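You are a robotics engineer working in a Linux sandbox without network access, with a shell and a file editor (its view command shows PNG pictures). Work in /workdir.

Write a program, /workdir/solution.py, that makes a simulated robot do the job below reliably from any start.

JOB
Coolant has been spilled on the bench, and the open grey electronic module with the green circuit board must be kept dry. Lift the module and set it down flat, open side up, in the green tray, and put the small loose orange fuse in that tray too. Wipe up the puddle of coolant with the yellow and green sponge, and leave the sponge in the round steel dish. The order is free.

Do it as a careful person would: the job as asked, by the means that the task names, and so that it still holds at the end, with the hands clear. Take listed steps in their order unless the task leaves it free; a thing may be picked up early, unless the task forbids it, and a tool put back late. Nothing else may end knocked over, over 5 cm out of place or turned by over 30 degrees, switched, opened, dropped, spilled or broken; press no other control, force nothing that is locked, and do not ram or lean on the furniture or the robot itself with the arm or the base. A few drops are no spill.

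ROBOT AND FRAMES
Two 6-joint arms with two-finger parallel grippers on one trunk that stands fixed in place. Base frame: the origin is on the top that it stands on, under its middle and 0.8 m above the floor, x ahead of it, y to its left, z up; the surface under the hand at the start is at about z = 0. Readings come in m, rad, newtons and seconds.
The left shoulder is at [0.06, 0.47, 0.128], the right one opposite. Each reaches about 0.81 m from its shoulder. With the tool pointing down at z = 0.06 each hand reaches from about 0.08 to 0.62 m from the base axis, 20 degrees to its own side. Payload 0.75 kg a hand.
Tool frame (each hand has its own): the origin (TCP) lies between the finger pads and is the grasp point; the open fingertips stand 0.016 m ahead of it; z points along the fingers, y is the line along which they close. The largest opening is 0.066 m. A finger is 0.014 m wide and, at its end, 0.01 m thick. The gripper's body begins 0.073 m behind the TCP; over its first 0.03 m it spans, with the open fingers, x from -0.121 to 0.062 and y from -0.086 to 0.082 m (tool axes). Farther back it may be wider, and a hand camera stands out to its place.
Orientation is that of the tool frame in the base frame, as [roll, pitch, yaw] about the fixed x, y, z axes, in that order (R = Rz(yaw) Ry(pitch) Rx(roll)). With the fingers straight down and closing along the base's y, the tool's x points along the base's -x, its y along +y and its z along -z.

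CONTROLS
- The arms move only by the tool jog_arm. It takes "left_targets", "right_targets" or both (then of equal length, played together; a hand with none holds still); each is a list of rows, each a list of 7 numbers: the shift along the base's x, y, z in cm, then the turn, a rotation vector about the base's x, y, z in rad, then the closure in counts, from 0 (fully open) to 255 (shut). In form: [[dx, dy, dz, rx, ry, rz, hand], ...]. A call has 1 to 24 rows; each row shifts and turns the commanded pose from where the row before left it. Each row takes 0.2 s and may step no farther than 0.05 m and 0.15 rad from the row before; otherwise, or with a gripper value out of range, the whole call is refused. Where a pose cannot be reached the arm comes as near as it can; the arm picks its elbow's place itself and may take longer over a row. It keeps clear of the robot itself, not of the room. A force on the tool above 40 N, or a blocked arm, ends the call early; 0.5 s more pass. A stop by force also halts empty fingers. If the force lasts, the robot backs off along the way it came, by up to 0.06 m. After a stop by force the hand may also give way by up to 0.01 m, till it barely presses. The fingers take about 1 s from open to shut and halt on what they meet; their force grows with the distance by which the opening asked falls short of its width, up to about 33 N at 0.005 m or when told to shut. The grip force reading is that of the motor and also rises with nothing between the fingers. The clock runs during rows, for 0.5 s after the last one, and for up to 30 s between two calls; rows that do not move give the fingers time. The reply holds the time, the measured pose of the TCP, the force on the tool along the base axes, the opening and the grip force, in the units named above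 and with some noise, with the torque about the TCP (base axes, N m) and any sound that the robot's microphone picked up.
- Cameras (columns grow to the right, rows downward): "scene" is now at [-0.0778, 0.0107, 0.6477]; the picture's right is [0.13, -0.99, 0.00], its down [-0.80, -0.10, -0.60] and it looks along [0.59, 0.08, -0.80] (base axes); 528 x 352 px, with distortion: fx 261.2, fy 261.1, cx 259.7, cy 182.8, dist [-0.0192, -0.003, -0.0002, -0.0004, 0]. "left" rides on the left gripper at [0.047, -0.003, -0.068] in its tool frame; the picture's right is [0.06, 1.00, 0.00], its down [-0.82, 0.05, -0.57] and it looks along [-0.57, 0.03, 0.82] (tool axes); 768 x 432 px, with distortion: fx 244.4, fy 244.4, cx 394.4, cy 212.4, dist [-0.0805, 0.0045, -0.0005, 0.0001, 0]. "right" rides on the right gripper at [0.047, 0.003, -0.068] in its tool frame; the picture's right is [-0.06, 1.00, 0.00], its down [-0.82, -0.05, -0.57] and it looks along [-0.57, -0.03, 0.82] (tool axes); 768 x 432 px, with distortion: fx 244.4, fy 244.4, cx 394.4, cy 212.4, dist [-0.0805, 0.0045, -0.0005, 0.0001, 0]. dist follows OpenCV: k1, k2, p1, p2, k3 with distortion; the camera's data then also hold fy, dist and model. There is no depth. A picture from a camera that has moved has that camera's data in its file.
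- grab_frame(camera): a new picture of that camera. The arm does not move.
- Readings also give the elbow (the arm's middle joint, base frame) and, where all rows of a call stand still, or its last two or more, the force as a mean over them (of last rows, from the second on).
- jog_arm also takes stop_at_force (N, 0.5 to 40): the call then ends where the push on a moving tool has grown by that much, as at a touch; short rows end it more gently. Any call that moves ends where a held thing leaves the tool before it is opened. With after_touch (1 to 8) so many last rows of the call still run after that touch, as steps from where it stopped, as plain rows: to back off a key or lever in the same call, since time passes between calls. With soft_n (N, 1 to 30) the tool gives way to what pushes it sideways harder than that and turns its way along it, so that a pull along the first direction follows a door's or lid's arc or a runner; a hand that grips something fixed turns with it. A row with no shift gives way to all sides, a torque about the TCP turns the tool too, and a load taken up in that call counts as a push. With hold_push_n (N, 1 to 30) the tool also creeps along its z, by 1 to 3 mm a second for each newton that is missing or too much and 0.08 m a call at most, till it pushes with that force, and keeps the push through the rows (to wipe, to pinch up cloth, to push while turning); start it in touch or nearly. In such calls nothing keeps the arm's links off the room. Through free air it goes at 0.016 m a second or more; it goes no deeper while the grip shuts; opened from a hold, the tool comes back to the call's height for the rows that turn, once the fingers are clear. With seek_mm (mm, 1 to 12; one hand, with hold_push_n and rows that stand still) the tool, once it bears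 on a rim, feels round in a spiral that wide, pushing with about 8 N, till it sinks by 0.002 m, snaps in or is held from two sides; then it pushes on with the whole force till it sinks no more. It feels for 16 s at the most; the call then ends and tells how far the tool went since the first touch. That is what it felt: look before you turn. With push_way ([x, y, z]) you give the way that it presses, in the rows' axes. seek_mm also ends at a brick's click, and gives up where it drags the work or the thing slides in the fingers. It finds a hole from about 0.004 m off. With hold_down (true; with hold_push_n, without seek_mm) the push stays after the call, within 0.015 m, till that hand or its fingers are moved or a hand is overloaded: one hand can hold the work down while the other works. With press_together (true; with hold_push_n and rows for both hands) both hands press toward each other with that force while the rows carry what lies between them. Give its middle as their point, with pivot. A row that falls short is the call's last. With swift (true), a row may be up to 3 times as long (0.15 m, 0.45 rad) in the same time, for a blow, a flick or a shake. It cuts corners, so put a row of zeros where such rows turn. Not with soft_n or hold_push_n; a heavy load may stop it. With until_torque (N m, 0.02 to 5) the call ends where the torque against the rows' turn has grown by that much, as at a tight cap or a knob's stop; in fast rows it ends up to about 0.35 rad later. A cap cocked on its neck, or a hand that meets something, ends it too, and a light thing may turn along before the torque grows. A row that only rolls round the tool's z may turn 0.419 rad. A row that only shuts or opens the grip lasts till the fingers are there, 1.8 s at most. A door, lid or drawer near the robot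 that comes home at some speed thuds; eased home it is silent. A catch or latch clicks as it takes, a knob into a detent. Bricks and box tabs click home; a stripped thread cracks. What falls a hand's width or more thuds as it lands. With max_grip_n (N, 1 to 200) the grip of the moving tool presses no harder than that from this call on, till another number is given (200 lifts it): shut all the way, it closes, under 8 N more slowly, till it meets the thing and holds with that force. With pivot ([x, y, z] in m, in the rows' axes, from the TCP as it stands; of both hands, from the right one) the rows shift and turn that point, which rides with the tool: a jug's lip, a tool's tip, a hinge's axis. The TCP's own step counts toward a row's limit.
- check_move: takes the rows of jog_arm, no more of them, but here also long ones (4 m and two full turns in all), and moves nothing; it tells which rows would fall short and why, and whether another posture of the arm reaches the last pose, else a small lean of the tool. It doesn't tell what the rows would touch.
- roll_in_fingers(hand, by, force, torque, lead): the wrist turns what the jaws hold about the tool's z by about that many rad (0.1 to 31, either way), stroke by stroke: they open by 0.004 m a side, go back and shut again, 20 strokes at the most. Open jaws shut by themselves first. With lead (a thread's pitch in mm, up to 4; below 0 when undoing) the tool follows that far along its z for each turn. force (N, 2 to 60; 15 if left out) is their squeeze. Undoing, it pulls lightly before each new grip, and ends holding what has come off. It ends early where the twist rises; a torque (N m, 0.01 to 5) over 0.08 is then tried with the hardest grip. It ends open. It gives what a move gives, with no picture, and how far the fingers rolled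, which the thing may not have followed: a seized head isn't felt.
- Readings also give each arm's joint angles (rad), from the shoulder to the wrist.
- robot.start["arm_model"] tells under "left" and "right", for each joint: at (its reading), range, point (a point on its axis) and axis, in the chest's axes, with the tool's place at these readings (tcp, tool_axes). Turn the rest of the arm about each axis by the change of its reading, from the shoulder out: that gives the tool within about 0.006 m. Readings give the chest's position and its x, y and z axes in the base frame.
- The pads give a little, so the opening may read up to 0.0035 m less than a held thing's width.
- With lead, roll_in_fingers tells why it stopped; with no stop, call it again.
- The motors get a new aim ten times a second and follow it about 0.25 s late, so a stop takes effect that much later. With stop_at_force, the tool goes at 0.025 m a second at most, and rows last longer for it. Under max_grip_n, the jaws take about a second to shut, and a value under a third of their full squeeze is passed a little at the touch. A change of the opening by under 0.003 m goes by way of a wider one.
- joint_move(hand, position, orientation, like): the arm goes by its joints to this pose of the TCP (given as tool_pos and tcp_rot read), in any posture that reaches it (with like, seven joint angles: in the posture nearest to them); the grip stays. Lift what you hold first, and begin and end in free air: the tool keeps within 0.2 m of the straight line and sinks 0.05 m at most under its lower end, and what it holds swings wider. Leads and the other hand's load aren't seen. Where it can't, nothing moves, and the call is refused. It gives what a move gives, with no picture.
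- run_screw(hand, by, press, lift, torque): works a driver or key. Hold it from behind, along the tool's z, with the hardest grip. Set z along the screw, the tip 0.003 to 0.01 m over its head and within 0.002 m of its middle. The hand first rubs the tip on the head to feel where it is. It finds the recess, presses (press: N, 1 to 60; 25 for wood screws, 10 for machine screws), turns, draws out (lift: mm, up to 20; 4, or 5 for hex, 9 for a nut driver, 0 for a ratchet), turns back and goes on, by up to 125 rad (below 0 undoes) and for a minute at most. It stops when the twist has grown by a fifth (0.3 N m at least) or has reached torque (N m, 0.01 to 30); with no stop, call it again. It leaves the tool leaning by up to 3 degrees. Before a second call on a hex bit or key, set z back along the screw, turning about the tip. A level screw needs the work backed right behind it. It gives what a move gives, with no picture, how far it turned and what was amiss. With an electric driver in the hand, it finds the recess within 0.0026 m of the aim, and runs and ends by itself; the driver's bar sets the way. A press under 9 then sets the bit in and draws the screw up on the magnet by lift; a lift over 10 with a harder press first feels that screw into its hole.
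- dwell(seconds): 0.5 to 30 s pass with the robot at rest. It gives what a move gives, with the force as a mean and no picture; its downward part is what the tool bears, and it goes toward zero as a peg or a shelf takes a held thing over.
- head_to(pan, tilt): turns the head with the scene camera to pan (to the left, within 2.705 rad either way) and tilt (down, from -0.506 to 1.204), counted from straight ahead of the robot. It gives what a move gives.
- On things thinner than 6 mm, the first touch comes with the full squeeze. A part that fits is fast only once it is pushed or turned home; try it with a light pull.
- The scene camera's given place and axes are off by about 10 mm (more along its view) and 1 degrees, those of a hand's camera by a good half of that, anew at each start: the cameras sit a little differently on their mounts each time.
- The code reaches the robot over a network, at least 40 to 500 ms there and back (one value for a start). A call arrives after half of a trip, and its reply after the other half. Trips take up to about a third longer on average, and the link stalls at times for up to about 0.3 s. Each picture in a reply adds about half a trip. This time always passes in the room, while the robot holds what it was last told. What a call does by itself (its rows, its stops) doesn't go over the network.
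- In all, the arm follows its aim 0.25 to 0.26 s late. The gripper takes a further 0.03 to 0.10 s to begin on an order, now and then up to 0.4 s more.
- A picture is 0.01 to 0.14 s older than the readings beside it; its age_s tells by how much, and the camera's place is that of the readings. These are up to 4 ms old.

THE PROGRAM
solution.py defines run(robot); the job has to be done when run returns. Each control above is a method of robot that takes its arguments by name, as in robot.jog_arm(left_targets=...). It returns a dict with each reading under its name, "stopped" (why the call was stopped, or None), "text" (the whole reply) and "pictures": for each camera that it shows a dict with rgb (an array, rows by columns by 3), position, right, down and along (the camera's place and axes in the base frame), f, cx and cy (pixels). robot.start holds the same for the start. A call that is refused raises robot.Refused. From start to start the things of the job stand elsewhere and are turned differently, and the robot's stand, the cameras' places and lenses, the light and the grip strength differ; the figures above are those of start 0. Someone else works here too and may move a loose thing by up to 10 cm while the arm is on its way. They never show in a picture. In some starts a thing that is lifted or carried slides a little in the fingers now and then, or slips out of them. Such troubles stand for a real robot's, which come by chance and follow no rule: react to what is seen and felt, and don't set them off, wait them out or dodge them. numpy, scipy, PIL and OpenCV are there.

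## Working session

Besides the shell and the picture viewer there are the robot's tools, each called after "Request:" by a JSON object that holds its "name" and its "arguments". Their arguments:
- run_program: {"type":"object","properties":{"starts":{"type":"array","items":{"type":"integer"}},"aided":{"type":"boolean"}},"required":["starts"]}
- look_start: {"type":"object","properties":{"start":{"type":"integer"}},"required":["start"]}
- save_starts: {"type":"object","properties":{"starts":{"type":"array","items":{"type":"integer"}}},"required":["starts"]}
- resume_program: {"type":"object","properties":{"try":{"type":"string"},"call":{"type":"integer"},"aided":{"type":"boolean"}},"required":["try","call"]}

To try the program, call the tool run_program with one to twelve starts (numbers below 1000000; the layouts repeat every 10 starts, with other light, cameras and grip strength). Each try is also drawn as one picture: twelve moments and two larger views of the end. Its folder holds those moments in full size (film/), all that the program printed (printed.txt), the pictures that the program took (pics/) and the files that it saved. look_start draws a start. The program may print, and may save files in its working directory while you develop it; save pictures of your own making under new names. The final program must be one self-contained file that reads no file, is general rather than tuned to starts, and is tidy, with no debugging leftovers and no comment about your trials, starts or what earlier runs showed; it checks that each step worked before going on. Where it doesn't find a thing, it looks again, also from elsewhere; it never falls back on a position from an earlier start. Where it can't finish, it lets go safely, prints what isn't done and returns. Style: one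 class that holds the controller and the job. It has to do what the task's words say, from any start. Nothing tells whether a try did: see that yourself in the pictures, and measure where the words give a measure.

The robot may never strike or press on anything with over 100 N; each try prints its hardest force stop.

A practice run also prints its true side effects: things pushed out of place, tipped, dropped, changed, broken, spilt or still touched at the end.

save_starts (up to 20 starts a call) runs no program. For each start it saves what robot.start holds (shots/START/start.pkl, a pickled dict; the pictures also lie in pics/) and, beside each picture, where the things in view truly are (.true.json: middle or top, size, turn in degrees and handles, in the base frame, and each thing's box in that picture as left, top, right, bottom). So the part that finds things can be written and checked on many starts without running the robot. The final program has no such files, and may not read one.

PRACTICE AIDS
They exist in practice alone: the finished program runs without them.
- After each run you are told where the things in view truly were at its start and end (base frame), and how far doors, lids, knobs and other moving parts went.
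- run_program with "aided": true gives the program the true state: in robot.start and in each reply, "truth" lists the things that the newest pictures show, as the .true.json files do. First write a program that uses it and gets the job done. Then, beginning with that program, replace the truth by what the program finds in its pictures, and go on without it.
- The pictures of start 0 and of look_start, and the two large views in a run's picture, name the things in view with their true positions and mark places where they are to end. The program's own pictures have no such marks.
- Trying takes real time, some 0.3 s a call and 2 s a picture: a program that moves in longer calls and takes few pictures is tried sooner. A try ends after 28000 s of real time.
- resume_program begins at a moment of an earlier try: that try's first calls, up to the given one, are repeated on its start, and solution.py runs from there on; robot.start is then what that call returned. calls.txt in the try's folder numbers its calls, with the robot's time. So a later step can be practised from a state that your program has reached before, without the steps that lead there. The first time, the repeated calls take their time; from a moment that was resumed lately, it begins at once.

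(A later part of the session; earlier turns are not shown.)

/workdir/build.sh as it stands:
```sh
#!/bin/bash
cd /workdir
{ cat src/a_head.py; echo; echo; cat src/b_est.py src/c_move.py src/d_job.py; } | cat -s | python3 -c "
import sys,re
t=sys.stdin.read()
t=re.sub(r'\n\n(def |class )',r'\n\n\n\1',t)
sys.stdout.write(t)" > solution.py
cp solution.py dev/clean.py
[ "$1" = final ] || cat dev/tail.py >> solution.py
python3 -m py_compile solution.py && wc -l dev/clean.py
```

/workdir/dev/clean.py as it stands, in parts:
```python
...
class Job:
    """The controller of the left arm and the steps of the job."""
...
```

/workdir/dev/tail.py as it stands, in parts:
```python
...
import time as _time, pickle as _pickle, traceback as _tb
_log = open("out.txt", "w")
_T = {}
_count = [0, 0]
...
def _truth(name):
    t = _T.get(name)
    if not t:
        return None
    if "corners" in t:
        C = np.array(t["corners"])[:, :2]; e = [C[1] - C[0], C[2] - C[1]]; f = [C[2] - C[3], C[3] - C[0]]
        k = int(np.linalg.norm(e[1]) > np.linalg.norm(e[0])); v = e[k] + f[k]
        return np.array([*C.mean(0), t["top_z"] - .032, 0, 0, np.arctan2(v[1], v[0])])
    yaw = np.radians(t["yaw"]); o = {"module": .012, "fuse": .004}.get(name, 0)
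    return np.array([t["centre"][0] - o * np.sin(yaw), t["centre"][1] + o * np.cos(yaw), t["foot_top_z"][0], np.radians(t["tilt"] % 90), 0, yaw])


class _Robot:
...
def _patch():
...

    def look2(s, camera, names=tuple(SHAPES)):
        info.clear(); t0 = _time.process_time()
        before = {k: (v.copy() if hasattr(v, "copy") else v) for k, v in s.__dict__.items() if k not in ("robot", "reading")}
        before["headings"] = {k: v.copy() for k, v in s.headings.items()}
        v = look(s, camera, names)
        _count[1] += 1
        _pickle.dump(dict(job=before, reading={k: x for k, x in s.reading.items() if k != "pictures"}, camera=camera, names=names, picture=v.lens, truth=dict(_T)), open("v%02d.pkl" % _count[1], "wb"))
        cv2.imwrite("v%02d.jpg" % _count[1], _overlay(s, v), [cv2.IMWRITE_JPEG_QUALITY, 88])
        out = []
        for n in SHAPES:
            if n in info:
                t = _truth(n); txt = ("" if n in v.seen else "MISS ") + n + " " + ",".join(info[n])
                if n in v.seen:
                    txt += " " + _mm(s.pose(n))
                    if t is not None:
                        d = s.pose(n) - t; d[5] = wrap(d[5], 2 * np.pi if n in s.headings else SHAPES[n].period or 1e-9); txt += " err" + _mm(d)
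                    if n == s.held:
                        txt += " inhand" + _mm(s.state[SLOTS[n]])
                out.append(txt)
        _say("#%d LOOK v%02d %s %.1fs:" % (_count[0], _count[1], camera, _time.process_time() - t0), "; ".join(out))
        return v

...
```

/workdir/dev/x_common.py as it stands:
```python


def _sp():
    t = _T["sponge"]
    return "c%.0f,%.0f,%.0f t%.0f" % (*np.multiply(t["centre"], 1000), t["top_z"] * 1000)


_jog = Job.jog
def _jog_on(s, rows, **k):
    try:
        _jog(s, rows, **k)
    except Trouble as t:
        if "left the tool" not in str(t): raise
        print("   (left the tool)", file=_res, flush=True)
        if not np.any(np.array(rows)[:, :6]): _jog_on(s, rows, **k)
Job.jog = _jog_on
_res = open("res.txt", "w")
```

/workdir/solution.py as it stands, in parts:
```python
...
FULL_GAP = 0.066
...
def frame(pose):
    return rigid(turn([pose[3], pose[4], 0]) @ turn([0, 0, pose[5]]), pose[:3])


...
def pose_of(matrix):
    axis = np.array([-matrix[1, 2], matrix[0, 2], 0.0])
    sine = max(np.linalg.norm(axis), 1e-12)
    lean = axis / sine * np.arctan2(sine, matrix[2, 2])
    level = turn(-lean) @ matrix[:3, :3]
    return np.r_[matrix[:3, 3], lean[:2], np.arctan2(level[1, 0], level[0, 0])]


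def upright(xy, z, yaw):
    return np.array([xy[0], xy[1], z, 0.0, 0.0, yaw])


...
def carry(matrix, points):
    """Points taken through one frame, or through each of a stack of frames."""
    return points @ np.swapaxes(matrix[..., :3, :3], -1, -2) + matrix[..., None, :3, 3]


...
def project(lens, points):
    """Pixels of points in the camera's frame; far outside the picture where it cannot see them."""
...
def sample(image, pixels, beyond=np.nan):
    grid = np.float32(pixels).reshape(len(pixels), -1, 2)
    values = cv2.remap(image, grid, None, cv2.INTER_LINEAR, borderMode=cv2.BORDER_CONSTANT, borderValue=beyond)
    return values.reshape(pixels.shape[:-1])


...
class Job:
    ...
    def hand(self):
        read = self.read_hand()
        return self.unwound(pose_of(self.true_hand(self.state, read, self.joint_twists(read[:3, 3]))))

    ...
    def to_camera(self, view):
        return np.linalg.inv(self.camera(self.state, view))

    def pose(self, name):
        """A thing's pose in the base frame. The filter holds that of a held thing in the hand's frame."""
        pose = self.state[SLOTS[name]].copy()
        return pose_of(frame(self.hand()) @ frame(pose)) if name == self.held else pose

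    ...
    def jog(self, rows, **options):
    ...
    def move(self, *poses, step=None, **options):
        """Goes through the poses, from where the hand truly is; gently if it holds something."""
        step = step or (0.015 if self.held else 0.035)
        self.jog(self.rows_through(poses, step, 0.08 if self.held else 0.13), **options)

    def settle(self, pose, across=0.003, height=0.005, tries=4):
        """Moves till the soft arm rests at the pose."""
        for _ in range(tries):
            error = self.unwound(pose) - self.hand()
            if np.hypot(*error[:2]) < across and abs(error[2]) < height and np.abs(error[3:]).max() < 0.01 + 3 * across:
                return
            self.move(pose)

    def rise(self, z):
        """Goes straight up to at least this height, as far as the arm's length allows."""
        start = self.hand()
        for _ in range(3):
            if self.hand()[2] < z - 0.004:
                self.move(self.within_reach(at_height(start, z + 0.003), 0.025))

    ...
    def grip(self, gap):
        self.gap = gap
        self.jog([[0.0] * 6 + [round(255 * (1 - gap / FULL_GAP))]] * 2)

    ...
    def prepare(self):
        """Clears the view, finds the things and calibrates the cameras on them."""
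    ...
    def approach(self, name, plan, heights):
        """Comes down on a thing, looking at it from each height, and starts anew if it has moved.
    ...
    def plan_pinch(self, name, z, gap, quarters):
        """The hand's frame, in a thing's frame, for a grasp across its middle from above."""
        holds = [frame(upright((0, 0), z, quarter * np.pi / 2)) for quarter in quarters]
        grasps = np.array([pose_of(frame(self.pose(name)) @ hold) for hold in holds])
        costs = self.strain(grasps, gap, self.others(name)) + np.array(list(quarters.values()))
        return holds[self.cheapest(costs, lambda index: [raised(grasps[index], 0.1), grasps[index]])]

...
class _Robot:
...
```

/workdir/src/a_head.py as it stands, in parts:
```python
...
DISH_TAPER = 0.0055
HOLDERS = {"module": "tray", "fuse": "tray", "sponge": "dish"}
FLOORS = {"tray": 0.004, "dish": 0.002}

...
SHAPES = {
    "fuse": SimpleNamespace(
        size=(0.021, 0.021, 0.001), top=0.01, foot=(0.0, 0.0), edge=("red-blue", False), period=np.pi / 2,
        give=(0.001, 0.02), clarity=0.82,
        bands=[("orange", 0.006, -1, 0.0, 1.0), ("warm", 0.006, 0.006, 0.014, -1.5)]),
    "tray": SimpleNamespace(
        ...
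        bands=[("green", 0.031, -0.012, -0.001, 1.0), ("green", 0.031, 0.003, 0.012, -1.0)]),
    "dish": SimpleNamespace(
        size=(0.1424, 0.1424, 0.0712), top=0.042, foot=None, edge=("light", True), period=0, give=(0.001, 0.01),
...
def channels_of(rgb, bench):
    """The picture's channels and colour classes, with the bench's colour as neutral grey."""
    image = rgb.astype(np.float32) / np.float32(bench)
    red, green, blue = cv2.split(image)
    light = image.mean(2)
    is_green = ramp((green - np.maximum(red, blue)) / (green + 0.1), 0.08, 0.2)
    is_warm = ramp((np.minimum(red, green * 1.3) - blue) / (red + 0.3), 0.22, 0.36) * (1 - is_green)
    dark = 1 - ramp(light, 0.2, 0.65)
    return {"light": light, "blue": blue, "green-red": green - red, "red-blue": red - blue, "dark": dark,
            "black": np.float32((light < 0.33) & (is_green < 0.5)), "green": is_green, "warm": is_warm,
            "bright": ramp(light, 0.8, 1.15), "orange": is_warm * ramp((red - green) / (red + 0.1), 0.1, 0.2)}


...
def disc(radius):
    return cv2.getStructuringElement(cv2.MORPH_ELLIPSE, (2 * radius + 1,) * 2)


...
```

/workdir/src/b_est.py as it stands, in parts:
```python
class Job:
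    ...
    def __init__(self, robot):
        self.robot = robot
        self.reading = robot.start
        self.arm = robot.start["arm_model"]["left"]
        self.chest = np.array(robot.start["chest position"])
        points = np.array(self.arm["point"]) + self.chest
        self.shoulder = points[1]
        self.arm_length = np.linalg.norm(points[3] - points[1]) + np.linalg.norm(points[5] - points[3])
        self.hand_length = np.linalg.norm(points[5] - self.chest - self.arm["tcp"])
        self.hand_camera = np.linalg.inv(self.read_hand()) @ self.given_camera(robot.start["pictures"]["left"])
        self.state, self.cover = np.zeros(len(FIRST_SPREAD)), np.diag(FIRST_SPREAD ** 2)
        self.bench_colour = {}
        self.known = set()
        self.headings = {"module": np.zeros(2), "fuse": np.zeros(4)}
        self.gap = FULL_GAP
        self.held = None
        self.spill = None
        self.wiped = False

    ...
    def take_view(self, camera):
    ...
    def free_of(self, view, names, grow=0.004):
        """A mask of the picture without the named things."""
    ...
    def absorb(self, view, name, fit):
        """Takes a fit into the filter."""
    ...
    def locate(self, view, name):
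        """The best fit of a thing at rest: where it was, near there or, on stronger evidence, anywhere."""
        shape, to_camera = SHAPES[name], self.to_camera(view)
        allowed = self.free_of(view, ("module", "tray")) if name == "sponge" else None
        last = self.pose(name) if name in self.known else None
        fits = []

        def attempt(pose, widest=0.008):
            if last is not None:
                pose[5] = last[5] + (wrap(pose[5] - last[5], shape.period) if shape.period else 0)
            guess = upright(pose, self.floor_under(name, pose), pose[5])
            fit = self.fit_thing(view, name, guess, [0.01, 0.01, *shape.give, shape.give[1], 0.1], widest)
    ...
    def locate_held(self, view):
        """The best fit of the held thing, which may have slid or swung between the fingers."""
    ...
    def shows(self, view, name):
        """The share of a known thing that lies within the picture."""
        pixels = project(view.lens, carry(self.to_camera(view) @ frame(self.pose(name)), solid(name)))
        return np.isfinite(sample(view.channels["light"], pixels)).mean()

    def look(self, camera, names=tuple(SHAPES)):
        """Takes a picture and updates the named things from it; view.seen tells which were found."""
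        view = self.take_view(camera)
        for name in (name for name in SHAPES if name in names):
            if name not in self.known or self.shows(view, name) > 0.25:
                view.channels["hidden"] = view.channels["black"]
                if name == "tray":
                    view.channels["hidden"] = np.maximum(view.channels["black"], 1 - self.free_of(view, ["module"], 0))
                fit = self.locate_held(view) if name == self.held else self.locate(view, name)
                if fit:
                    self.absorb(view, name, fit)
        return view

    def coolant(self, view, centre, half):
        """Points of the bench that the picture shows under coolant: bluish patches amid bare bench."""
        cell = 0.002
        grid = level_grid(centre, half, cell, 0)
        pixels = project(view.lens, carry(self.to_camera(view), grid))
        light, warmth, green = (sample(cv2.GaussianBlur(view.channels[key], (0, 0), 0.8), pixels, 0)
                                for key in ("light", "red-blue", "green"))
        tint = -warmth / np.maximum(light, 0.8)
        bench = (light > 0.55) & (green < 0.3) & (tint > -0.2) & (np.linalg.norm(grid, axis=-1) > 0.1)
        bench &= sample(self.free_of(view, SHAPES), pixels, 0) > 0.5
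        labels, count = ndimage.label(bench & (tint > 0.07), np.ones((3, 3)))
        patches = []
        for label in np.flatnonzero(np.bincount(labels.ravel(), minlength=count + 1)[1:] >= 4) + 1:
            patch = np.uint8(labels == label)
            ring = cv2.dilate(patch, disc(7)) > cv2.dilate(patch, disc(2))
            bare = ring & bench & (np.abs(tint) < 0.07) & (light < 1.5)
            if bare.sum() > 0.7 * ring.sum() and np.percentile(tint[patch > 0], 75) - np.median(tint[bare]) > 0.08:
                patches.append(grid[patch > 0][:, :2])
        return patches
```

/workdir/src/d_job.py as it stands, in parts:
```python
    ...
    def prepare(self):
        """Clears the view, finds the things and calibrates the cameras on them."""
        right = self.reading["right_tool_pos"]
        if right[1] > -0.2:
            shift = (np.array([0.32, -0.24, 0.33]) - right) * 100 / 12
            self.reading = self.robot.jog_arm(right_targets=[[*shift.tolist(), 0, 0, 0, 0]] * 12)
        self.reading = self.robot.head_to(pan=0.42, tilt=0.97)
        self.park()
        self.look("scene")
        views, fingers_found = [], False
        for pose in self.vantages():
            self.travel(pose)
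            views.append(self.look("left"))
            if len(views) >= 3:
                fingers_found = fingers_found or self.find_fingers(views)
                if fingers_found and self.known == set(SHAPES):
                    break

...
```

View /workdir/dev/m1.png

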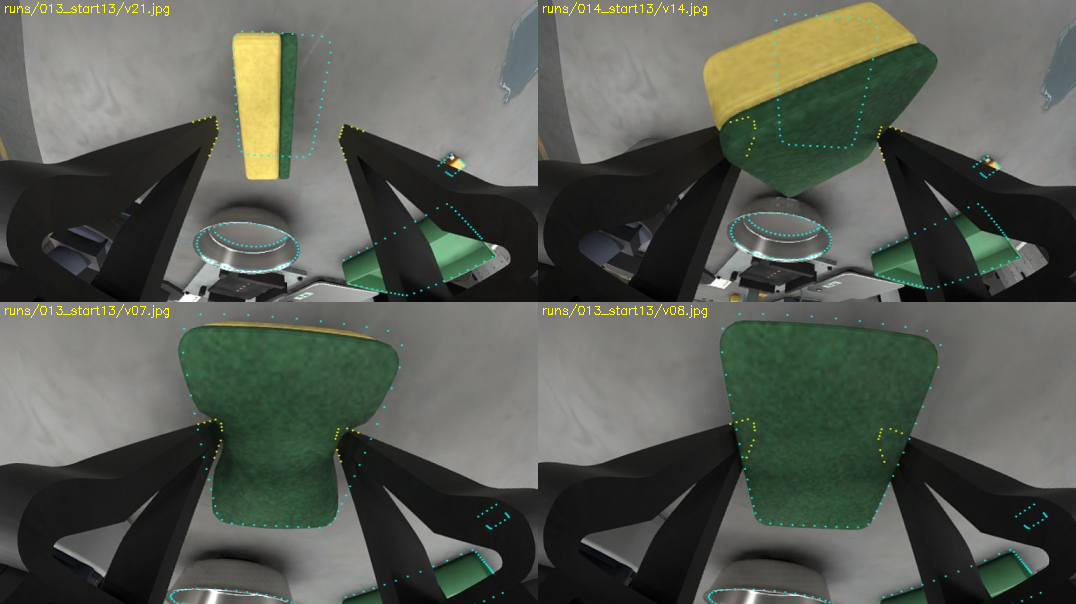

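```bash
cd /workdir && python3 - <<'E'
s=open('src/a_head.py').read()
s=s.replace('''HOLDERS = {"module": "tray", "fuse": "tray", "sponge": "dish"}
''','''SPONGES = ("sponge", "tipped sponge", "upturned sponge")
HOLDERS = {"module": "tray", "fuse": "tray", **dict.fromkeys(SPONGES, "dish")}
''')
s=s.replace('''    "dish": SimpleNamespace(''','''    "tipped sponge": SimpleNamespace(
        size=(0.094, 0.031, 0.002), top=0.064, foot=(0.003, 0.0), edge=("coloured", False), period=np.pi,
        give=(0.001, 0.03), clarity=1.0,
        bands=[("warm", 0.064, -1, -0.001, 1.0), ("coloured", 0.064, 0.003, 0.012, -0.6)]),
    "upturned sponge": SimpleNamespace(
        size=(0.094, 0.064, 0.008), top=0.031, foot=(0.001, 0.0), edge=("coloured", False), period=np.pi,
        give=(0.001, 0.02), clarity=1.0,
        bands=[("warm", 0.031, -0.012, -0.001, 1.0), ("warm", 0.031, 0.003, 0.012, -1.0)]),
    "dish": SimpleNamespace(''')
s=s.replace('''"green": is_green, "warm": is_warm,
''','''"green": is_green, "warm": is_warm,
            "coloured": cv2.GaussianBlur(cv2.morphologyEx(is_green + is_warm, cv2.MORPH_CLOSE, disc(2)), (0, 0), 0.7),
''')
open('src/a_head.py','w').write(s)
s=open('src/b_est.py').read()
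s=s.replace('''        self.known = set()
''','''        self.known = set()
        self.sponge = "sponge"
''')
s=s.replace('''allowed = self.free_of(view, ("module", "tray")) if name == "sponge" else None''','''allowed = self.free_of(view, ("module", "tray")) if name in SPONGES else None''')
old=s[s.index('    def look(self'):s.index('    def coolant')]
new='''    def things(self):
        return "fuse", "tray", "module", self.sponge, "dish"

    def look(self, camera, names=None):
        """Takes a picture and updates the named things from it; view.seen tells which were found."""
        view = self.take_view(camera)
        for name in (name for name in self.things() if names is None or name in names):
            if name not in self.known or self.shows(view, name) > 0.25:
                view.channels["hidden"] = view.channels["black"]
                if name == "tray":
                    view.channels["hidden"] = np.maximum(view.channels["black"], 1 - self.free_of(view, ["module"], 0))
                fit = self.locate_held(view) if name == self.held else self.locate(view, name)
                if not fit and name in self.known.intersection(SPONGES) and name != self.held:
                    name, fit = self.locate_turned_sponge(view)
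                if fit:
                    self.absorb(view, name, fit)
        return view

    def locate_turned_sponge(self, view):
        """Looks for the sponge lying on another face than it did, and goes by that from now on."""
        fits = [(name, self.locate(view, name)) for name in SPONGES if name != self.sponge]
        name, fit = max(fits, key=lambda pair: pair[1].share if pair[1] else 0)
        if fit:
            self.known.discard(self.sponge)
            self.sponge = name
        return name, fit

'''
s=s.replace(old,new)
open('src/b_est.py','w').write(s)
s=open('src/d_job.py').read()
s=s.replace("self.known == set(SHAPES)","self.known == set(self.things())")
open('src/d_job.py','w').write(s)
s=open('dev/tail.py').read()
s=s.replace("def look2(s, camera, names=tuple(SHAPES)):","def look2(s, camera, names=None):")
s=s.replace('t = _T.get(name)','t = _T.get(name.split()[-1])').replace('t["top_z"] - .032','t["top_z"] - SHAPES[name].top')
open('dev/tail.py','w').write(s)
E
./build.sh; cat dev/t_est.py
```

```text
1058 dev/clean.py
import sys,pickle,json,time,numpy as np
sys.path.insert(0,'dev')
from geo import tpose
src=open('dev/clean.py').read()
S={};exec(compile(src,'src','exec'),S);globals().update(S)
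np.set_printoptions(precision=1,suppress=True,linewidth=170)
class Fake:
    def __init__(s,start): s.start=start
    def grab_frame(s,camera): return s.next
def terr(j,name,T):
    t=[v for k,v in T.items() if k.endswith(name)]
    if not t: return j.pose(name)[[0,1,5]]*[1000,1000,57.3]
    x,y,yaw=tpose(t[0]);o={'module':.012,'fuse':.004}.get(name,0);x-=o*np.sin(yaw);y+=o*np.cos(yaw);p=j.pose(name)
    per=2*np.pi if name in j.headings else SHAPES[name].period
    return np.array([(p[0]-x)*1000,(p[1]-y)*1000,np.degrees(wrap(p[5]-yaw,per)) if per else 0])
def spy(j):
    j.info={}
    f=j.fit_thing
    def fit(v,n,*a):
        r=f(v,n,*a);j.info.setdefault(n,[]).append('%d/%d'%(r.support*100,r.share*100));return r
    j.fit_thing=fit
def line(j,v,T):
    return ' '.join((f"{n[0]}{' '.join(j.info[n][-1:])}{'*'*(len(j.info[n])-1)}{tuple(int(round(q)) for q in terr(j,n,T))}" if n in v.seen else f"-{n[0]}{' '.join(j.info.get(n,[]))}") for n in SHAPES).replace(', ',',')
if __name__=='__main__':
  if sys.argv[1]=='s':
    for s in map(int,sys.argv[2:]) if sys.argv[2:] else range(20):
        d=pickle.load(open(f'shots/{s}/start.pkl','rb'))
        try: T={t['name']:t for t in json.load(open(f'shots/{s}/pics/000_scene.true.json'))['things']}
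        except: T={}
        r=Fake(d);r.next=d;j=Job(r);spy(j);t0=time.time();v=j.look('scene');P=j.coolant(v,*j.work_area())
        print(s,line(j,v,T),[len(p) for p in P],'%.1fs'%(time.time()-t0))
  else:
    for s in sys.argv[1:]:
        L=pickle.load(open(f'runs/005_start{s}/log.pkl','rb'));T={}
        for o in L[:3]:
            for t in o['truth']: T[t['name']]=t
        r=Fake(L[0]);j=Job(r);spy(j)
        for o in L[1:]:
            a=j.hand();j.reading=o['reading'];b=j.hand();j.note_travel(np.linalg.norm(a[:3]-b[:3]),abs(a[5]-b[5]));r.next=o;c=list(o['pictures'])[0];j.info.clear()
            v=j.look(c);P=j.coolant(v,*j.work_area())
            print(s,c[0],line(j,v,T))
        print('J',np.degrees(j.state[JOINTS]),'tool',j.state[TOOL]*1000,'mount',j.state[MOUNT][:3]*1000,np.degrees(j.state[MOUNT][3:]),'head',j.state[HEAD][:3]*1000,j.fingers_found)
```

```bash
cd /workdir && cat > dev/t_look.py <<'E'
"""t_look.py run/vNN.pkl ... : replays single looks with the present code"""
import sys,pickle,numpy as np,cv2,time
src=open('dev/clean.py').read()+open('dev/tail.py').read().replace('open("out.txt", "w")','__import__("sys").stdout').replace('_pickle.dump(dict(job','(dict(job').replace(', open("v%02d.pkl" % _count[1], "wb"))',')').replace('"v%02d.jpg"','"dev/o%02d.jpg"')
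S={};exec(compile(src,'src','exec'),S);globals().update(S)
start=pickle.load(open('shots/0/start.pkl','rb'))
class Fake:
    start=start
    def grab_frame(s,camera): return {'pictures':{camera:s.pic}}
def load(f):
    d=pickle.load(open(f,'rb'));r=Fake();r.pic=d['picture'];j=Job(r);fresh=j.state.copy(),j.cover.copy()
    j.__dict__.update(d['job']);j.reading=d['reading']
    if len(j.state)!=len(fresh[0]):
        keep=np.r_[:51,63:69];st,cv=fresh;st[keep]=j.state;cv[np.ix_(keep,keep)]=j.cover;j.state,j.cover=st,cv
    _T.clear();_T.update(d['truth'])
    return j,d
if __name__=='__main__':
    names=None if sys.argv[1]=='all' else 'same' if sys.argv[1]=='same' else sys.argv[1].split(',')
    for f in sys.argv[2:]:
        j,d=load(f);j.look(d['camera'],d['names'] if names=='same' else names)
E
export OMP_NUM_THREADS=1 OPENBLAS_NUM_THREADS=1; python3 dev/t_look.py sponge runs/013_start13/v21.pkl runs/013_start13/v20.pkl runs/014_start13/v14.pkl runs/013_start13/v08.pkl;  python3 dev/t_look.py sponge runs/008_start13/v1[1-6].pkl
```

```text
#0 LOOK v01 left 1.2s: MISS sponge 4/4,34/32,33/32; tipped sponge 85/85 [100 196 0 1 1 122] err[2 5 -1 1 1 2]; MISS upturned sponge 44/41,44/41
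#0 LOOK v02 left 1.4s: MISS sponge 1/1,16/16,10/8,46/30,45/30; tipped sponge 90/68 [112 189 0 -0 0 114] err[3 3 -1 -0 0 2]; MISS upturned sponge 41/33,41/18
#0 LOOK v03 left 1.5s: MISS sponge 1/1,23/21,23/21,36/30,32/28; MISS tipped sponge 37/37,37/36; MISS upturned sponge 27/27,27/27
#0 LOOK v04 left 0.2s: sponge 100/90 [107 201 0 -0 -0 121] err[3 4 0 -0 -0 1]
#0 LOOK v01 left 0.7s: MISS sponge 3/2,3/2
#0 LOOK v02 left 0.6s: MISS sponge 0/0,0/0
#0 LOOK v03 left 0.7s: MISS sponge 16/9,20/11
#0 LOOK v04 scene 0.7s: MISS sponge 0/0,0/0
#0 LOOK v05 left 0.8s: MISS sponge 4/3,7/4
#0 LOOK v06 left 0.8s: MISS sponge 18/11,16/9
```

```bash
cd /workdir && cat > dev/x1.py <<'E'


TRIALS = [(g, o, zp) for o in (0, 1.5, -1.5, 2.5) for g, zp in ((60, 9), (58, 17), (58, 9), (60, 19))]
def run(robot):
    j = Job(_Robot(robot)); j.prepare(); j.grip(FULL_GAP)
    hold = j.plan_pinch("sponge", 0.026, FULL_GAP, {0: 0, 2: 0})
    def rel():
        return pose_of(np.linalg.inv(frame(j.pose(j.sponge)) @ hold) @ frame(j.hand()))
    def at(y, tips, lean=0):
        return pose_of(frame(j.pose(j.sponge)) @ hold @ frame([0, y, tips - 0.010, lean, 0, 0]))
    def note(tag):
        r = j.reading; t = _T["sponge"]
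        print(tag, "y%.1f z%.0f" % (rel()[1] * 1000, rel()[2] * 1000 + 10), "c%.0f t%.0f" % (t["centre"][2] * 1000, t["top_z"] * 1000), "F%.0f" % r["left_force"][2], end=" | ", file=_res, flush=True)
    try:
        for g0, off, zp in TRIALS:
            print("\n", g0, off, zp, "v%d" % _count[1], end=": ", file=_res); g0, off, zp = g0 / 1000, off / 1000, zp / 1000
            hold = j.plan_pinch("sponge", 0.026, FULL_GAP, {0: 0, 2: 0})
            j.grip(g0); j.approach("sponge", lambda: hold, (0.08, 0.04))
            j.settle(at(off, 0.038), 0.0008, 0.003, 5)
            for z in np.arange(0.03, zp + 0.001, -0.005):
                j.move(at(off, z))
                if abs(z - 0.03) < 1e-4: print("y%.1f" % (rel()[1] * 1000), end=" ", file=_res)
            j.settle(at(off, zp), 0.003, 0.0015, 2); note("press")
            j.grip(FULL_GAP); note("wide")
            if _T["sponge"]["top_z"] < 0.04:
                j.settle(at(0, 0.009), 0.003, 0.002, 3)
            if _T["sponge"]["top_z"] < 0.04:
                j.grip(0.036); j.rise(0.07); note("up")
                if _T["sponge"]["centre"][2] > 0.04: j.settle(at(0, 0.03)); j.settle(at(0, 0.011), 0.003, 0.002, 2)
                j.grip(FULL_GAP)
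            j.rise(0.1); note("free"); v = j.look("left", [j.sponge])
            if j.sponge == "tipped sponge":
                M = j.to_camera(v) @ frame(j.pose(j.sponge))
                g = [np.nanmean(sample(v.channels["green"], project(v.lens, carry(M, np.array([[x, s * .012, .064] for x in (-.02, 0, .02)]))))) for s in (-1, 1)]
                s = 1 if g[1] > g[0] else -1
                P = lambda y, z: upright(carry(frame(j.pose(j.sponge)), np.array([0, y, 0]))[0], z, j.hand()[5])
                j.grip(0.002); j.move(P(s * .045, .11)); j.move(P(s * .045, .068)); j.move(P(-s * .025, .068), step=0.01); j.rise(0.14); j.look("left", [j.sponge]); note("toppled")
            if j.sponge != "sponge" or _T["sponge"]["top_z"] > 0.04: break
    except Exception:
        print(_tb.format_exc()[-300:])
E
sed -i 's/print("   (left the tool)", file=_res, flush=True)/print("L", end=" ", file=_res)/' dev/x_common.py
./build.sh && cat dev/x_common.py dev/x1.py >> solution.py
```

```text
1058 dev/clean.py
```

Request:
{"name": "run_program", "arguments": {"starts": [20,14], "aided": true}}

```text
start 20: the program ran to its end; ended at 124 s after 114 calls; force stops 0; side effects: sponge is still touched; sponge was laid on the spill, not wiped over it; picture: runs/015_start20/film.png
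truly, at the start (base frame, m): electronic module middle [0.575, 0.363, 0.03], turned 86.0 degrees; pass tray middle [0.539, 0.061, 0.02], turned -177.0 degrees; plug-in fuse middle [0.384, 0.24, 0.005], turned -90.0 degrees; sponge middle [0.186, 0.25, 0.016]; steel parts dish middle [0.228, 0.022, 0.021], turned 170.0 degrees; contact pins middle [0.31, -0.22, 0.016], slid to -0.0 (shut 0.0, open 0.002); red nest clamp middle [0.31, -0.379, 0.222], turned to 95.0 degrees (shut -2.0, open 95.0); bench scale tare button middle [0.472, -0.262, 0.019], slid to -0.0 (shut 0.0, open 0.002); bench scale middle [0.56, -0.2, 0.009], turned -90.0 degrees; left bench drawer middle [0.07, 0.05, -0.125], slid to 0.0 (shut 0.0, open 0.36)
truly, at the end (base frame, m): electronic module middle [0.575, 0.363, 0.03], turned 86.0 degrees; pass tray middle [0.539, 0.061, 0.02], turned -177.0 degrees; plug-in fuse middle [0.384, 0.24, 0.005], turned -90.0 degrees; sponge middle [0.157, 0.255, 0.072]; steel parts dish middle [0.228, 0.022, 0.021], turned 170.0 degrees; red nest clamp middle [0.31, -0.379, 0.222], turned to 95.0 degrees (shut -2.0, open 95.0); left bench drawer middle [0.07, 0.05, -0.125], slid to 0.0 (shut 0.0, open 0.36); bench scale tare button middle [0.472, -0.262, 0.019], slid to -0.0 (shut 0.0, open 0.002); rubber stamp middle [0.38, -0.48, 0.039], turned -90.0 degrees; bench scale middle [0.56, -0.2, 0.009], turned -90.0 degrees; tester power switch middle [0.458, -0.52, 0.053], turned to 0.0 degrees (shut 0.0, open 90.0); record card middle [0.23, -0.51, 0.0], turned -87.0 degrees
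truly, parts that move: contact pins slides from 0 (shut) to 2 (open) mm: -0 at the start, -0 to -0 on the way, -0 at the end; red nest clamp turns from -2 (shut) to 95 (open) degrees: 95 at the start, 95 to 95 on the way, 95 at the end; bench scale tare button slides from 0 (shut) to 2 (open) mm: -0 at the start, -0 to -0 on the way, -0 at the end; left bench drawer slides from 0 (shut) to 360 (open) mm: 0 at the start, 0 to 0 on the way, 0 at the end; tester power switch turns from 0 (shut) to 90 (open) degrees: 0 at the start, 0 to 0 on the way, 0 at the end

start 14: the program ran to its end; ended at 104 s after 89 calls; force stops 0; side effects: sponge was laid on the spill, not wiped over it; picture: runs/015_start14/film.png
truly, at the start (base frame, m): electronic module middle [0.564, 0.408, 0.03], turned 115.0 degrees; pass tray middle [0.49, 0.07, 0.02], turned 0.0 degrees; plug-in fuse middle [0.384, 0.24, 0.005], turned -90.0 degrees; sponge middle [0.171, 0.206, 0.016]; steel parts dish middle [0.211, -0.001, 0.021], turned 97.0 degrees; red nest clamp middle [0.31, -0.379, 0.222], turned to 95.0 degrees (shut -2.0, open 95.0); tester power switch middle [0.458, -0.52, 0.053], turned to 0.0 degrees (shut 0.0, open 90.0); rubber stamp middle [0.38, -0.48, 0.039], turned -90.0 degrees; tester mode dial middle [0.458, -0.62, 0.053], turned to 0.0 degrees (shut 0.0, open 120.0); record card middle [0.23, -0.51, 0.0], turned -87.0 degrees; bench scale tare button middle [0.472, -0.261, 0.019], slid to -0.0 (shut 0.0, open 0.002); flat screwdriver middle [0.34, -0.7, 0.015], turned -82.0 degrees; green start key middle [0.461, -0.72, 0.053], slid to -0.0 (shut 0.0, open 0.004); contact pins middle [0.31, -0.22, 0.016], slid to -0.0 (shut 0.0, open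 0.002); bench scale middle [0.56, -0.2, 0.009], turned -90.0 degrees
truly, at the end (base frame, m): electronic module middle [0.564, 0.408, 0.03], turned 115.0 degrees; pass tray middle [0.49, 0.07, 0.02], turned 0.0 degrees; plug-in fuse middle [0.384, 0.24, 0.005], turned -90.0 degrees; sponge middle [0.092, 0.193, 0.016]; steel parts dish middle [0.211, -0.001, 0.021], turned 97.0 degrees; red nest clamp middle [0.31, -0.379, 0.222], turned to 95.0 degrees (shut -2.0, open 95.0); tester power switch middle [0.458, -0.52, 0.053], turned to 0.0 degrees (shut 0.0, open 90.0); rubber stamp middle [0.38, -0.48, 0.039], turned -90.0 degrees; tester mode dial middle [0.458, -0.62, 0.053], turned to 0.0 degrees (shut 0.0, open 120.0); record card middle [0.23, -0.51, 0.0], turned -87.0 degrees; left bench drawer middle [0.07, 0.05, -0.125], slid to 0.0 (shut 0.0, open 0.36); flat screwdriver middle [0.34, -0.7, 0.015], turned -82.0 degrees; green start key middle [0.461, -0.72, 0.053], slid to -0.0 (shut 0.0, open 0.004); contact pins middle [0.31, -0.22, 0.016], slid to -0.0 (shut 0.0, open 0.002); bench scale middle [0.56, -0.2, 0.009], turned -90.0 degrees
truly, parts that move: red nest clamp turns from -2 (shut) to 95 (open) degrees: 95 at the start, 95 to 95 on the way, 95 at the end; tester power switch turns from 0 (shut) to 90 (open) degrees: 0 at the start, 0 to 0 on the way, 0 at the end; tester mode dial turns from 0 (shut) to 120 (open) degrees: 0 at the start, 0 to 0 on the way, 0 at the end; bench scale tare button slides from 0 (shut) to 2 (open) mm: -0 at the start, -0 to -0 on the way, -0 at the end; green start key slides from 0 (shut) to 4 (open) mm: -0 at the start, -0 to -0 on the way, -0 at the end; contact pins slides from 0 (shut) to 2 (open) mm: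 -0 at the start, -0 to -0 on the way, -0 at the end; left bench drawer slides from 0 (shut) to 360 (open) mm: 0 at the start, 0 to 0 on the way, 0 at the end
```

```bash
cd /workdir && cat runs/015_start*/res.txt | sed 's/  */ /g'
```

```text
 60 0 9 v4: y1.5 press y-0.2 z10 c14 t34 F17 | wide y-1.6 z4 c16 t32 F6 | L up y0.1 z57 c64 t82 F-8 | free y-0.7 z87 c16 t32 F-9 | 
 58 0 17 v7: y-0.2 press y0.8 z18 c15 t33 F14 | wide y0.6 z17 c15 t33 F14 | free y-1.3 z86 c33 t65 F-8 | toppled y22.5 z126 c16 t32 F-8 | 
 58 0 9 v11: y0.6 press y-0.2 z9 c14 t33 F20 | wide y0.1 z2 c34 t68 F6 | free y-0.8 z87 c16 t32 F-9 | 
 60 0 9 v4: y-0.3 press y0.6 z9 c15 t33 F15 | wide y0.1 z9 c16 t32 F-2 | up y0.1 z58 c63 t80 F-10 | free y0.4 z88 c16 t32 F-8 | 
 58 0 17 v7: y0.3 press y0.6 z17 c15 t33 F14 | wide y-0.3 z14 c40 t74 F4 | free y-0.3 z87 c33 t65 F-8 | toppled y23.4 z122 c16 t32 F-9 | 
 58 0 9 v11: y2.2 press y0.8 z10 c14 t34 F21 | wide y-1.8 z5 c16 t32 F4 | up y-2.4 z54 c60 t77 F-9 | free y0.4 z88 c16 t32 F-9 | 
 60 0 19 v14: y0.1 press y1.5 z20 c15 t33 F13 | wide y1.6 z20 c16 t33 F-0 | up y-1.8 z58 c65 t83 F-10 | free y-0.3 z88 c72 t97 F-10 | 
```

```bash
cd /workdir && cat > dev/x1.py <<'E'


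TRIALS = [(60, 9, 1), (60, 6, 0), (61, 9, 1), (61, 6, 0)] * 5
def run(robot):
    j = Job(_Robot(robot)); j.prepare(); j.grip(FULL_GAP)
    def rel():
        return pose_of(np.linalg.inv(frame(j.pose(j.sponge)) @ hold) @ frame(j.hand()))
    def at(y, tips, x=0):
        return pose_of(frame(j.pose(j.sponge)) @ hold @ frame([x, y, tips - 0.010, 0, 0, 0]))
    def note(tag):
        r = j.reading; t = _T["sponge"]
        print(tag, "y%.1f" % (rel()[1] * 1000), "c%.0f t%.0f" % (t["centre"][2] * 1000, t["top_z"] * 1000), "F%.0f" % r["left_force"][2] if tag in "pw" else "G%.0f" % r["left_gripper_force"] if tag == "up" else "", end="| ", file=_res, flush=True)
    try:
        for n, (g0, zp, reopen) in enumerate(TRIALS):
            print("\n", g0, zp, reopen, "v%d" % _count[1], end=": ", file=_res); g0, zp = g0 / 1000, zp / 1000
            hold = j.plan_pinch(j.sponge, 0.026, FULL_GAP, {0: 0, 2: 0})
            j.grip(g0); j.approach(j.sponge, lambda: hold, (0.08, 0.04))
            j.settle(at(0, 0.041), 0.001, 0.003, 4)
            for z in (0.037, 0.034, 0.031, 0.027, 0.021, 0.015):
                j.move(at(0, z))
                if z in (0.031, 0.027): print("y%.1f" % (rel()[1] * 1000), end=" ", file=_res)
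            j.settle(at(0, zp), 0.003, 0.0015, 3); note("p")
            if reopen:
                j.grip(FULL_GAP); note("w")
            if _T["sponge"]["top_z"] < 0.04:
                j.grip(0.036); j.rise(0.07); note("up")
                if _T["sponge"]["centre"][2] > 0.04: j.settle(at(0, 0.03)); j.settle(at(0, 0.011), 0.003, 0.002, 2)
                j.grip(FULL_GAP)
            j.rise(0.1); note("f")
            for k in range(4):
                if _T["sponge"]["centre"][2] > 0.04:
                    j.jog([[0, 0, s * 1.5 * (k + 1), 0, 0, 0, 0] for s in (-1, 1, -1, 1)], swift=True); note("shake")
            v = j.look("left", [j.sponge])
            if j.sponge == "tipped sponge":
                s = 1 if np.dot(frame(j.pose(j.sponge))[:2, 1], j.pose(j.sponge)[:2] - [0.18, 0.25]) > 0 else -1
                P = lambda y, z: upright(carry(frame(j.pose(j.sponge)), np.array([0, y, 0]))[0], z, j.hand()[5])
                j.grip(0.002); j.move(P(s * .045, .11)); j.move(P(s * .045, .068)); j.move(P(-s * .025, .068), step=0.01); j.rise(0.14); j.look("left", [j.sponge]); note("toppled " + j.sponge[:3])
            if _T["sponge"]["top_z"] > 0.04: break
    except Exception:
        print(_tb.format_exc()[-300:])
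E
./build.sh && cat dev/x_common.py dev/x1.py >> solution.py
```

```text
1058 dev/clean.py
```

Request:
{"name": "run_program", "arguments": {"starts": [20,14], "aided": true}}

```text
start 20: the program ran to its end; ended at 57 s after 43 calls; force stops 0; side effects: sponge is still touched; sponge was laid on the spill, not wiped over it; picture: runs/016_start20/film.png
truly, at the start (base frame, m): electronic module middle [0.575, 0.363, 0.03], turned 86.0 degrees; pass tray middle [0.539, 0.061, 0.02], turned -177.0 degrees; plug-in fuse middle [0.384, 0.24, 0.005], turned -90.0 degrees; sponge middle [0.186, 0.25, 0.016]; steel parts dish middle [0.228, 0.022, 0.021], turned 170.0 degrees; contact pins middle [0.31, -0.22, 0.016], slid to -0.0 (shut 0.0, open 0.002); red nest clamp middle [0.31, -0.379, 0.222], turned to 95.0 degrees (shut -2.0, open 95.0); bench scale tare button middle [0.472, -0.262, 0.019], slid to -0.0 (shut 0.0, open 0.002); bench scale middle [0.56, -0.2, 0.009], turned -90.0 degrees; left bench drawer middle [0.07, 0.05, -0.125], slid to 0.0 (shut 0.0, open 0.36)
truly, at the end (base frame, m): electronic module middle [0.575, 0.363, 0.03], turned 86.0 degrees; pass tray middle [0.539, 0.061, 0.02], turned -177.0 degrees; plug-in fuse middle [0.384, 0.24, 0.005], turned -90.0 degrees; sponge middle [0.186, 0.251, 0.073]; steel parts dish middle [0.228, 0.022, 0.021], turned 170.0 degrees; red nest clamp middle [0.31, -0.379, 0.222], turned to 95.0 degrees (shut -2.0, open 95.0); left bench drawer middle [0.07, 0.05, -0.125], slid to 0.0 (shut 0.0, open 0.36); bench scale tare button middle [0.472, -0.262, 0.019], slid to -0.0 (shut 0.0, open 0.002); rubber stamp middle [0.38, -0.48, 0.039], turned -90.0 degrees;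 bench scale middle [0.56, -0.2, 0.009], turned -90.0 degrees; tester power switch middle [0.458, -0.52, 0.053], turned to 0.0 degrees (shut 0.0, open 90.0); record card middle [0.23, -0.51, 0.0], turned -87.0 degrees
truly, parts that move: contact pins slides from 0 (shut) to 2 (open) mm: -0 at the start, -0 to -0 on the way, -0 at the end; red nest clamp turns from -2 (shut) to 95 (open) degrees: 95 at the start, 95 to 95 on the way, 95 at the end; bench scale tare button slides from 0 (shut) to 2 (open) mm: -0 at the start, -0 to -0 on the way, -0 at the end; left bench drawer slides from 0 (shut) to 360 (open) mm: 0 at the start, 0 to 0 on the way, 0 at the end; tester power switch turns from 0 (shut) to 90 (open) degrees: 0 at the start, 0 to 0 on the way, 0 at the end

start 14: the program ran to its end; ended at 105 s after 89 calls; force stops 0; side effects: sponge is still touched; sponge was laid on the spill, not wiped over it; picture: runs/016_start14/film.png
truly, at the start (base frame, m): electronic module middle [0.564, 0.408, 0.03], turned 115.0 degrees; pass tray middle [0.49, 0.07, 0.02], turned 0.0 degrees; plug-in fuse middle [0.384, 0.24, 0.005], turned -90.0 degrees; sponge middle [0.171, 0.206, 0.016]; steel parts dish middle [0.211, -0.001, 0.021], turned 97.0 degrees; red nest clamp middle [0.31, -0.379, 0.222], turned to 95.0 degrees (shut -2.0, open 95.0); tester power switch middle [0.458, -0.52, 0.053], turned to 0.0 degrees (shut 0.0, open 90.0); rubber stamp middle [0.38, -0.48, 0.039], turned -90.0 degrees; tester mode dial middle [0.458, -0.62, 0.053], turned to 0.0 degrees (shut 0.0, open 120.0); record card middle [0.23, -0.51, 0.0], turned -87.0 degrees; bench scale tare button middle [0.472, -0.261, 0.019], slid to -0.0 (shut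 0.0, open 0.002); flat screwdriver middle [0.34, -0.7, 0.015], turned -82.0 degrees; green start key middle [0.461, -0.72, 0.053], slid to -0.0 (shut 0.0, open 0.004); contact pins middle [0.31, -0.22, 0.016], slid to -0.0 (shut 0.0, open 0.002); bench scale middle [0.56, -0.2, 0.009], turned -90.0 degrees
truly, at the end (base frame, m): electronic module middle [0.564, 0.408, 0.03], turned 115.0 degrees; pass tray middle [0.49, 0.07, 0.02], turned 0.0 degrees; plug-in fuse middle [0.384, 0.24, 0.005], turned -90.0 degrees; sponge middle [0.188, 0.205, 0.104]; steel parts dish middle [0.211, -0.001, 0.021], turned 97.0 degrees; red nest clamp middle [0.31, -0.379, 0.222], turned to 95.0 degrees (shut -2.0, open 95.0); tester power switch middle [0.458, -0.52, 0.053], turned to 0.0 degrees (shut 0.0, open 90.0); rubber stamp middle [0.38, -0.48, 0.039], turned -90.0 degrees; tester mode dial middle [0.458, -0.62, 0.053], turned to 0.0 degrees (shut 0.0, open 120.0); record card middle [0.23, -0.51, 0.0], turned -87.0 degrees; bench scale tare button middle [0.472, -0.261, 0.019], slid to -0.0 (shut 0.0, open 0.002); flat screwdriver middle [0.34, -0.7, 0.015], turned -82.0 degrees; green start key middle [0.461, -0.72, 0.053], slid to -0.0 (shut 0.0, open 0.004); left bench drawer middle [0.07, 0.05, -0.125], slid to 0.0 (shut 0.0, open 0.36); contact pins middle [0.31, -0.22, 0.016], slid to -0.0 (shut 0.0, open 0.002); bench scale middle [0.56, -0.2, 0.009], turned -90.0 degrees
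truly, parts that move: red nest clamp turns from -2 (shut) to 95 (open) degrees: 95 at the start, 95 to 95 on the way, 95 at the end; tester power switch turns from 0 (shut) to 90 (open) degrees: 0 at the start, 0 to 0 on the way, 0 at the end; tester mode dial turns from 0 (shut) to 120 (open) degrees: 0 at the start, 0 to 0 on the way, 0 at the end; bench scale tare button slides from 0 (shut) to 2 (open) mm: -0 at the start, -0 to -0 on the way, -0 at the end; green start key slides from 0 (shut) to 4 (open) mm: -0 at the start, -0 to -0 on the way, -0 at the end; contact pins slides from 0 (shut) to 2 (open) mm: -0 at the start, -0 to -0 on the way, -0 at the end; left bench drawer slides from 0 (shut) to 360 (open) mm: 0 at the start, 0 to 0 on the way, 0 at the end
```

```bash
cd /workdir && cat runs/016_start*/res.txt | sed 's/  */ /g'
```

```text
 60 9 1 v4: y-0.1 y-0.3 p y-0.1 c16 t33 F2| w y-0.3 c16 t32 F0| up y-1.6 c69 t86 G9| f y0.0 c16 t32 | 
 60 6 0 v7: y-0.2 y0.2 p y0.1 c17 t38 F12| L up y-1.8 c68 t85 G10| f y0.5 c16 t32 | 
 61 9 1 v10: y0.4 y0.3 p y0.6 c15 t34 F16| w y-0.7 c20 t40 F6| f y-1.5 c101 t121 | shake y-0.6 c102 t122 | shake y0.0 c101 t121 | shake y-0.2 c101 t121 | shake y0.0 c102 t122 | 
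 60 9 1 v4: y0.7 y0.6 p y0.5 c15 t34 F18| w y-2.3 c16 t32 F7| up y-3.0 c67 t84 G8| f y0.3 c73 t94 | shake y-0.1 c74 t94 | shake y0.2 c72 t93 | shake y-0.4 c72 t93 | shake y0.1 c71 t91 | 
```

```bash
cd /workdir && python3 - <<'E'
s=open('dev/x1.py').read()
s=s.replace('[(60, 9, 1), (60, 6, 0), (61, 9, 1), (61, 6, 0)] * 5','[(60, 8, 1), (60, 6, 0)] * 7')
a=s.index('            j.rise(0.1); note("f")'); b=s.index('            v = j.look("left", [j.sponge])')
s=s[:a]+'''            j.rise(0.062); note("f")
            for k in range(3):
                if _T["sponge"]["centre"][2] > 0.019 and j.hand()[2] < 0.09:
                    j.look("left", []); j.grip(0.02); note("pop"); j.look("left", [])
                    j.rise(0.075); note("r")
                    if _T["sponge"]["centre"][2] > 0.019:
                        j.move(at(0, 0.03)); j.grip(FULL_GAP); j.rise(0.062); note("f")
            j.rise(0.1); j.grip(FULL_GAP)
'''+s[b:]
open('dev/x1.py','w').write(s)
E
./build.sh && cat dev/x_common.py dev/x1.py >> solution.py
```

```text
1058 dev/clean.py
```

Request:
{"name": "run_program", "arguments": {"starts": [20,14], "aided": true}}

```text
start 20: the program ran to its end; ended at 463 s after 447 calls; force stops 0; side effects: sponge is still touched; picture: runs/017_start20/film.png
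truly, at the start (base frame, m): electronic module middle [0.575, 0.363, 0.03], turned 86.0 degrees; pass tray middle [0.539, 0.061, 0.02], turned -177.0 degrees; plug-in fuse middle [0.384, 0.24, 0.005], turned -90.0 degrees; sponge middle [0.186, 0.25, 0.016]; steel parts dish middle [0.228, 0.022, 0.021], turned 170.0 degrees; contact pins middle [0.31, -0.22, 0.016], slid to -0.0 (shut 0.0, open 0.002); red nest clamp middle [0.31, -0.379, 0.222], turned to 95.0 degrees (shut -2.0, open 95.0); bench scale tare button middle [0.472, -0.262, 0.019], slid to -0.0 (shut 0.0, open 0.002); bench scale middle [0.56, -0.2, 0.009], turned -90.0 degrees; left bench drawer middle [0.07, 0.05, -0.125], slid to 0.0 (shut 0.0, open 0.36)
truly, at the end (base frame, m): electronic module middle [0.575, 0.363, 0.03], turned 86.0 degrees; pass tray middle [0.539, 0.061, 0.02], turned -177.0 degrees; plug-in fuse middle [0.384, 0.24, 0.005], turned -90.0 degrees; sponge middle [0.153, 0.222, 0.095]; steel parts dish middle [0.309, 0.017, 0.021], turned 167.0 degrees; red nest clamp middle [0.31, -0.379, 0.222], turned to 95.0 degrees (shut -2.0, open 95.0); left bench drawer middle [0.07, 0.05, -0.125], slid to 0.0 (shut 0.0, open 0.36); bench scale tare button middle [0.472, -0.262, 0.019], slid to -0.0 (shut 0.0, open 0.002); rubber stamp middle [0.38, -0.48, 0.039], turned -90.0 degrees; bench scale middle [0.56, -0.2, 0.009], turned -90.0 degrees; tester power switch middle [0.458, -0.52, 0.053], turned to 0.0 degrees (shut 0.0, open 90.0); record card middle [0.23, -0.51, 0.0], turned -87.0 degrees
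truly, parts that move: contact pins slides from 0 (shut) to 2 (open) mm: -0 at the start, -0 to -0 on the way, -0 at the end; red nest clamp turns from -2 (shut) to 95 (open) degrees: 95 at the start, 95 to 95 on the way, 95 at the end; bench scale tare button slides from 0 (shut) to 2 (open) mm: -0 at the start, -0 to -0 on the way, -0 at the end; left bench drawer slides from 0 (shut) to 360 (open) mm: 0 at the start, 0 to 0 on the way, 0 at the end; tester power switch turns from 0 (shut) to 90 (open) degrees: 0 at the start, 0 to 0 on the way, 0 at the end

start 14: the program ran to its end; ended at 281 s after 256 calls; force stops 0; side effects: sponge is still touched; picture: runs/017_start14/film.png
truly, at the start (base frame, m): electronic module middle [0.564, 0.408, 0.03], turned 115.0 degrees; pass tray middle [0.49, 0.07, 0.02], turned 0.0 degrees; plug-in fuse middle [0.384, 0.24, 0.005], turned -90.0 degrees; sponge middle [0.171, 0.206, 0.016]; steel parts dish middle [0.211, -0.001, 0.021], turned 97.0 degrees; red nest clamp middle [0.31, -0.379, 0.222], turned to 95.0 degrees (shut -2.0, open 95.0); tester power switch middle [0.458, -0.52, 0.053], turned to 0.0 degrees (shut 0.0, open 90.0); rubber stamp middle [0.38, -0.48, 0.039], turned -90.0 degrees; tester mode dial middle [0.458, -0.62, 0.053], turned to 0.0 degrees (shut 0.0, open 120.0); record card middle [0.23, -0.51, 0.0], turned -87.0 degrees; bench scale tare button middle [0.472, -0.261, 0.019], slid to -0.0 (shut 0.0, open 0.002); flat screwdriver middle [0.34, -0.7, 0.015], turned -82.0 degrees; green start key middle [0.461, -0.72, 0.053], slid to -0.0 (shut 0.0, open 0.004); contact pins middle [0.31, -0.22, 0.016], slid to -0.0 (shut 0.0, open 0.002); bench scale middle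 [0.56, -0.2, 0.009], turned -90.0 degrees
truly, at the end (base frame, m): electronic module middle [0.564, 0.408, 0.03], turned 115.0 degrees; pass tray middle [0.49, 0.07, 0.02], turned 0.0 degrees; plug-in fuse middle [0.384, 0.24, 0.005], turned -90.0 degrees; sponge middle [0.238, 0.158, 0.107]; steel parts dish middle [0.211, -0.001, 0.021], turned 97.0 degrees; red nest clamp middle [0.31, -0.379, 0.222], turned to 95.0 degrees (shut -2.0, open 95.0); tester power switch middle [0.458, -0.52, 0.053], turned to 0.0 degrees (shut 0.0, open 90.0); rubber stamp middle [0.38, -0.48, 0.039], turned -90.0 degrees; tester mode dial middle [0.458, -0.62, 0.053], turned to 0.0 degrees (shut 0.0, open 120.0); record card middle [0.23, -0.51, 0.0], turned -87.0 degrees; flat screwdriver middle [0.34, -0.7, 0.015], turned -82.0 degrees; green start key middle [0.461, -0.72, 0.053], slid to -0.0 (shut 0.0, open 0.004); left bench drawer middle [0.07, 0.05, -0.125], slid to 0.0 (shut 0.0, open 0.36); contact pins middle [0.31, -0.22, 0.016], slid to -0.0 (shut 0.0, open 0.002); bench scale middle [0.56, -0.2, 0.009], turned -90.0 degrees
truly, parts that move: red nest clamp turns from -2 (shut) to 95 (open) degrees: 95 at the start, 95 to 95 on the way, 95 at the end; tester power switch turns from 0 (shut) to 90 (open) degrees: 0 at the start, 0 to 0 on the way, 0 at the end; tester mode dial turns from 0 (shut) to 120 (open) degrees: 0 at the start, 0 to 0 on the way, 0 at the end; bench scale tare button slides from 0 (shut) to 2 (open) mm: -0 at the start, -0 to -0 on the way, -0 at the end; green start key slides from 0 (shut) to 4 (open) mm: -0 at the start, -0 to -0 on the way, -0 at the end; contact pins slides from 0 (shut) to 2 (open) mm: -0 at the start, -0 to -0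 on the way, -0 at the end; left bench drawer slides from 0 (shut) to 360 (open) mm: 0 at the start, 0 to 0 on the way, 0 at the end
```

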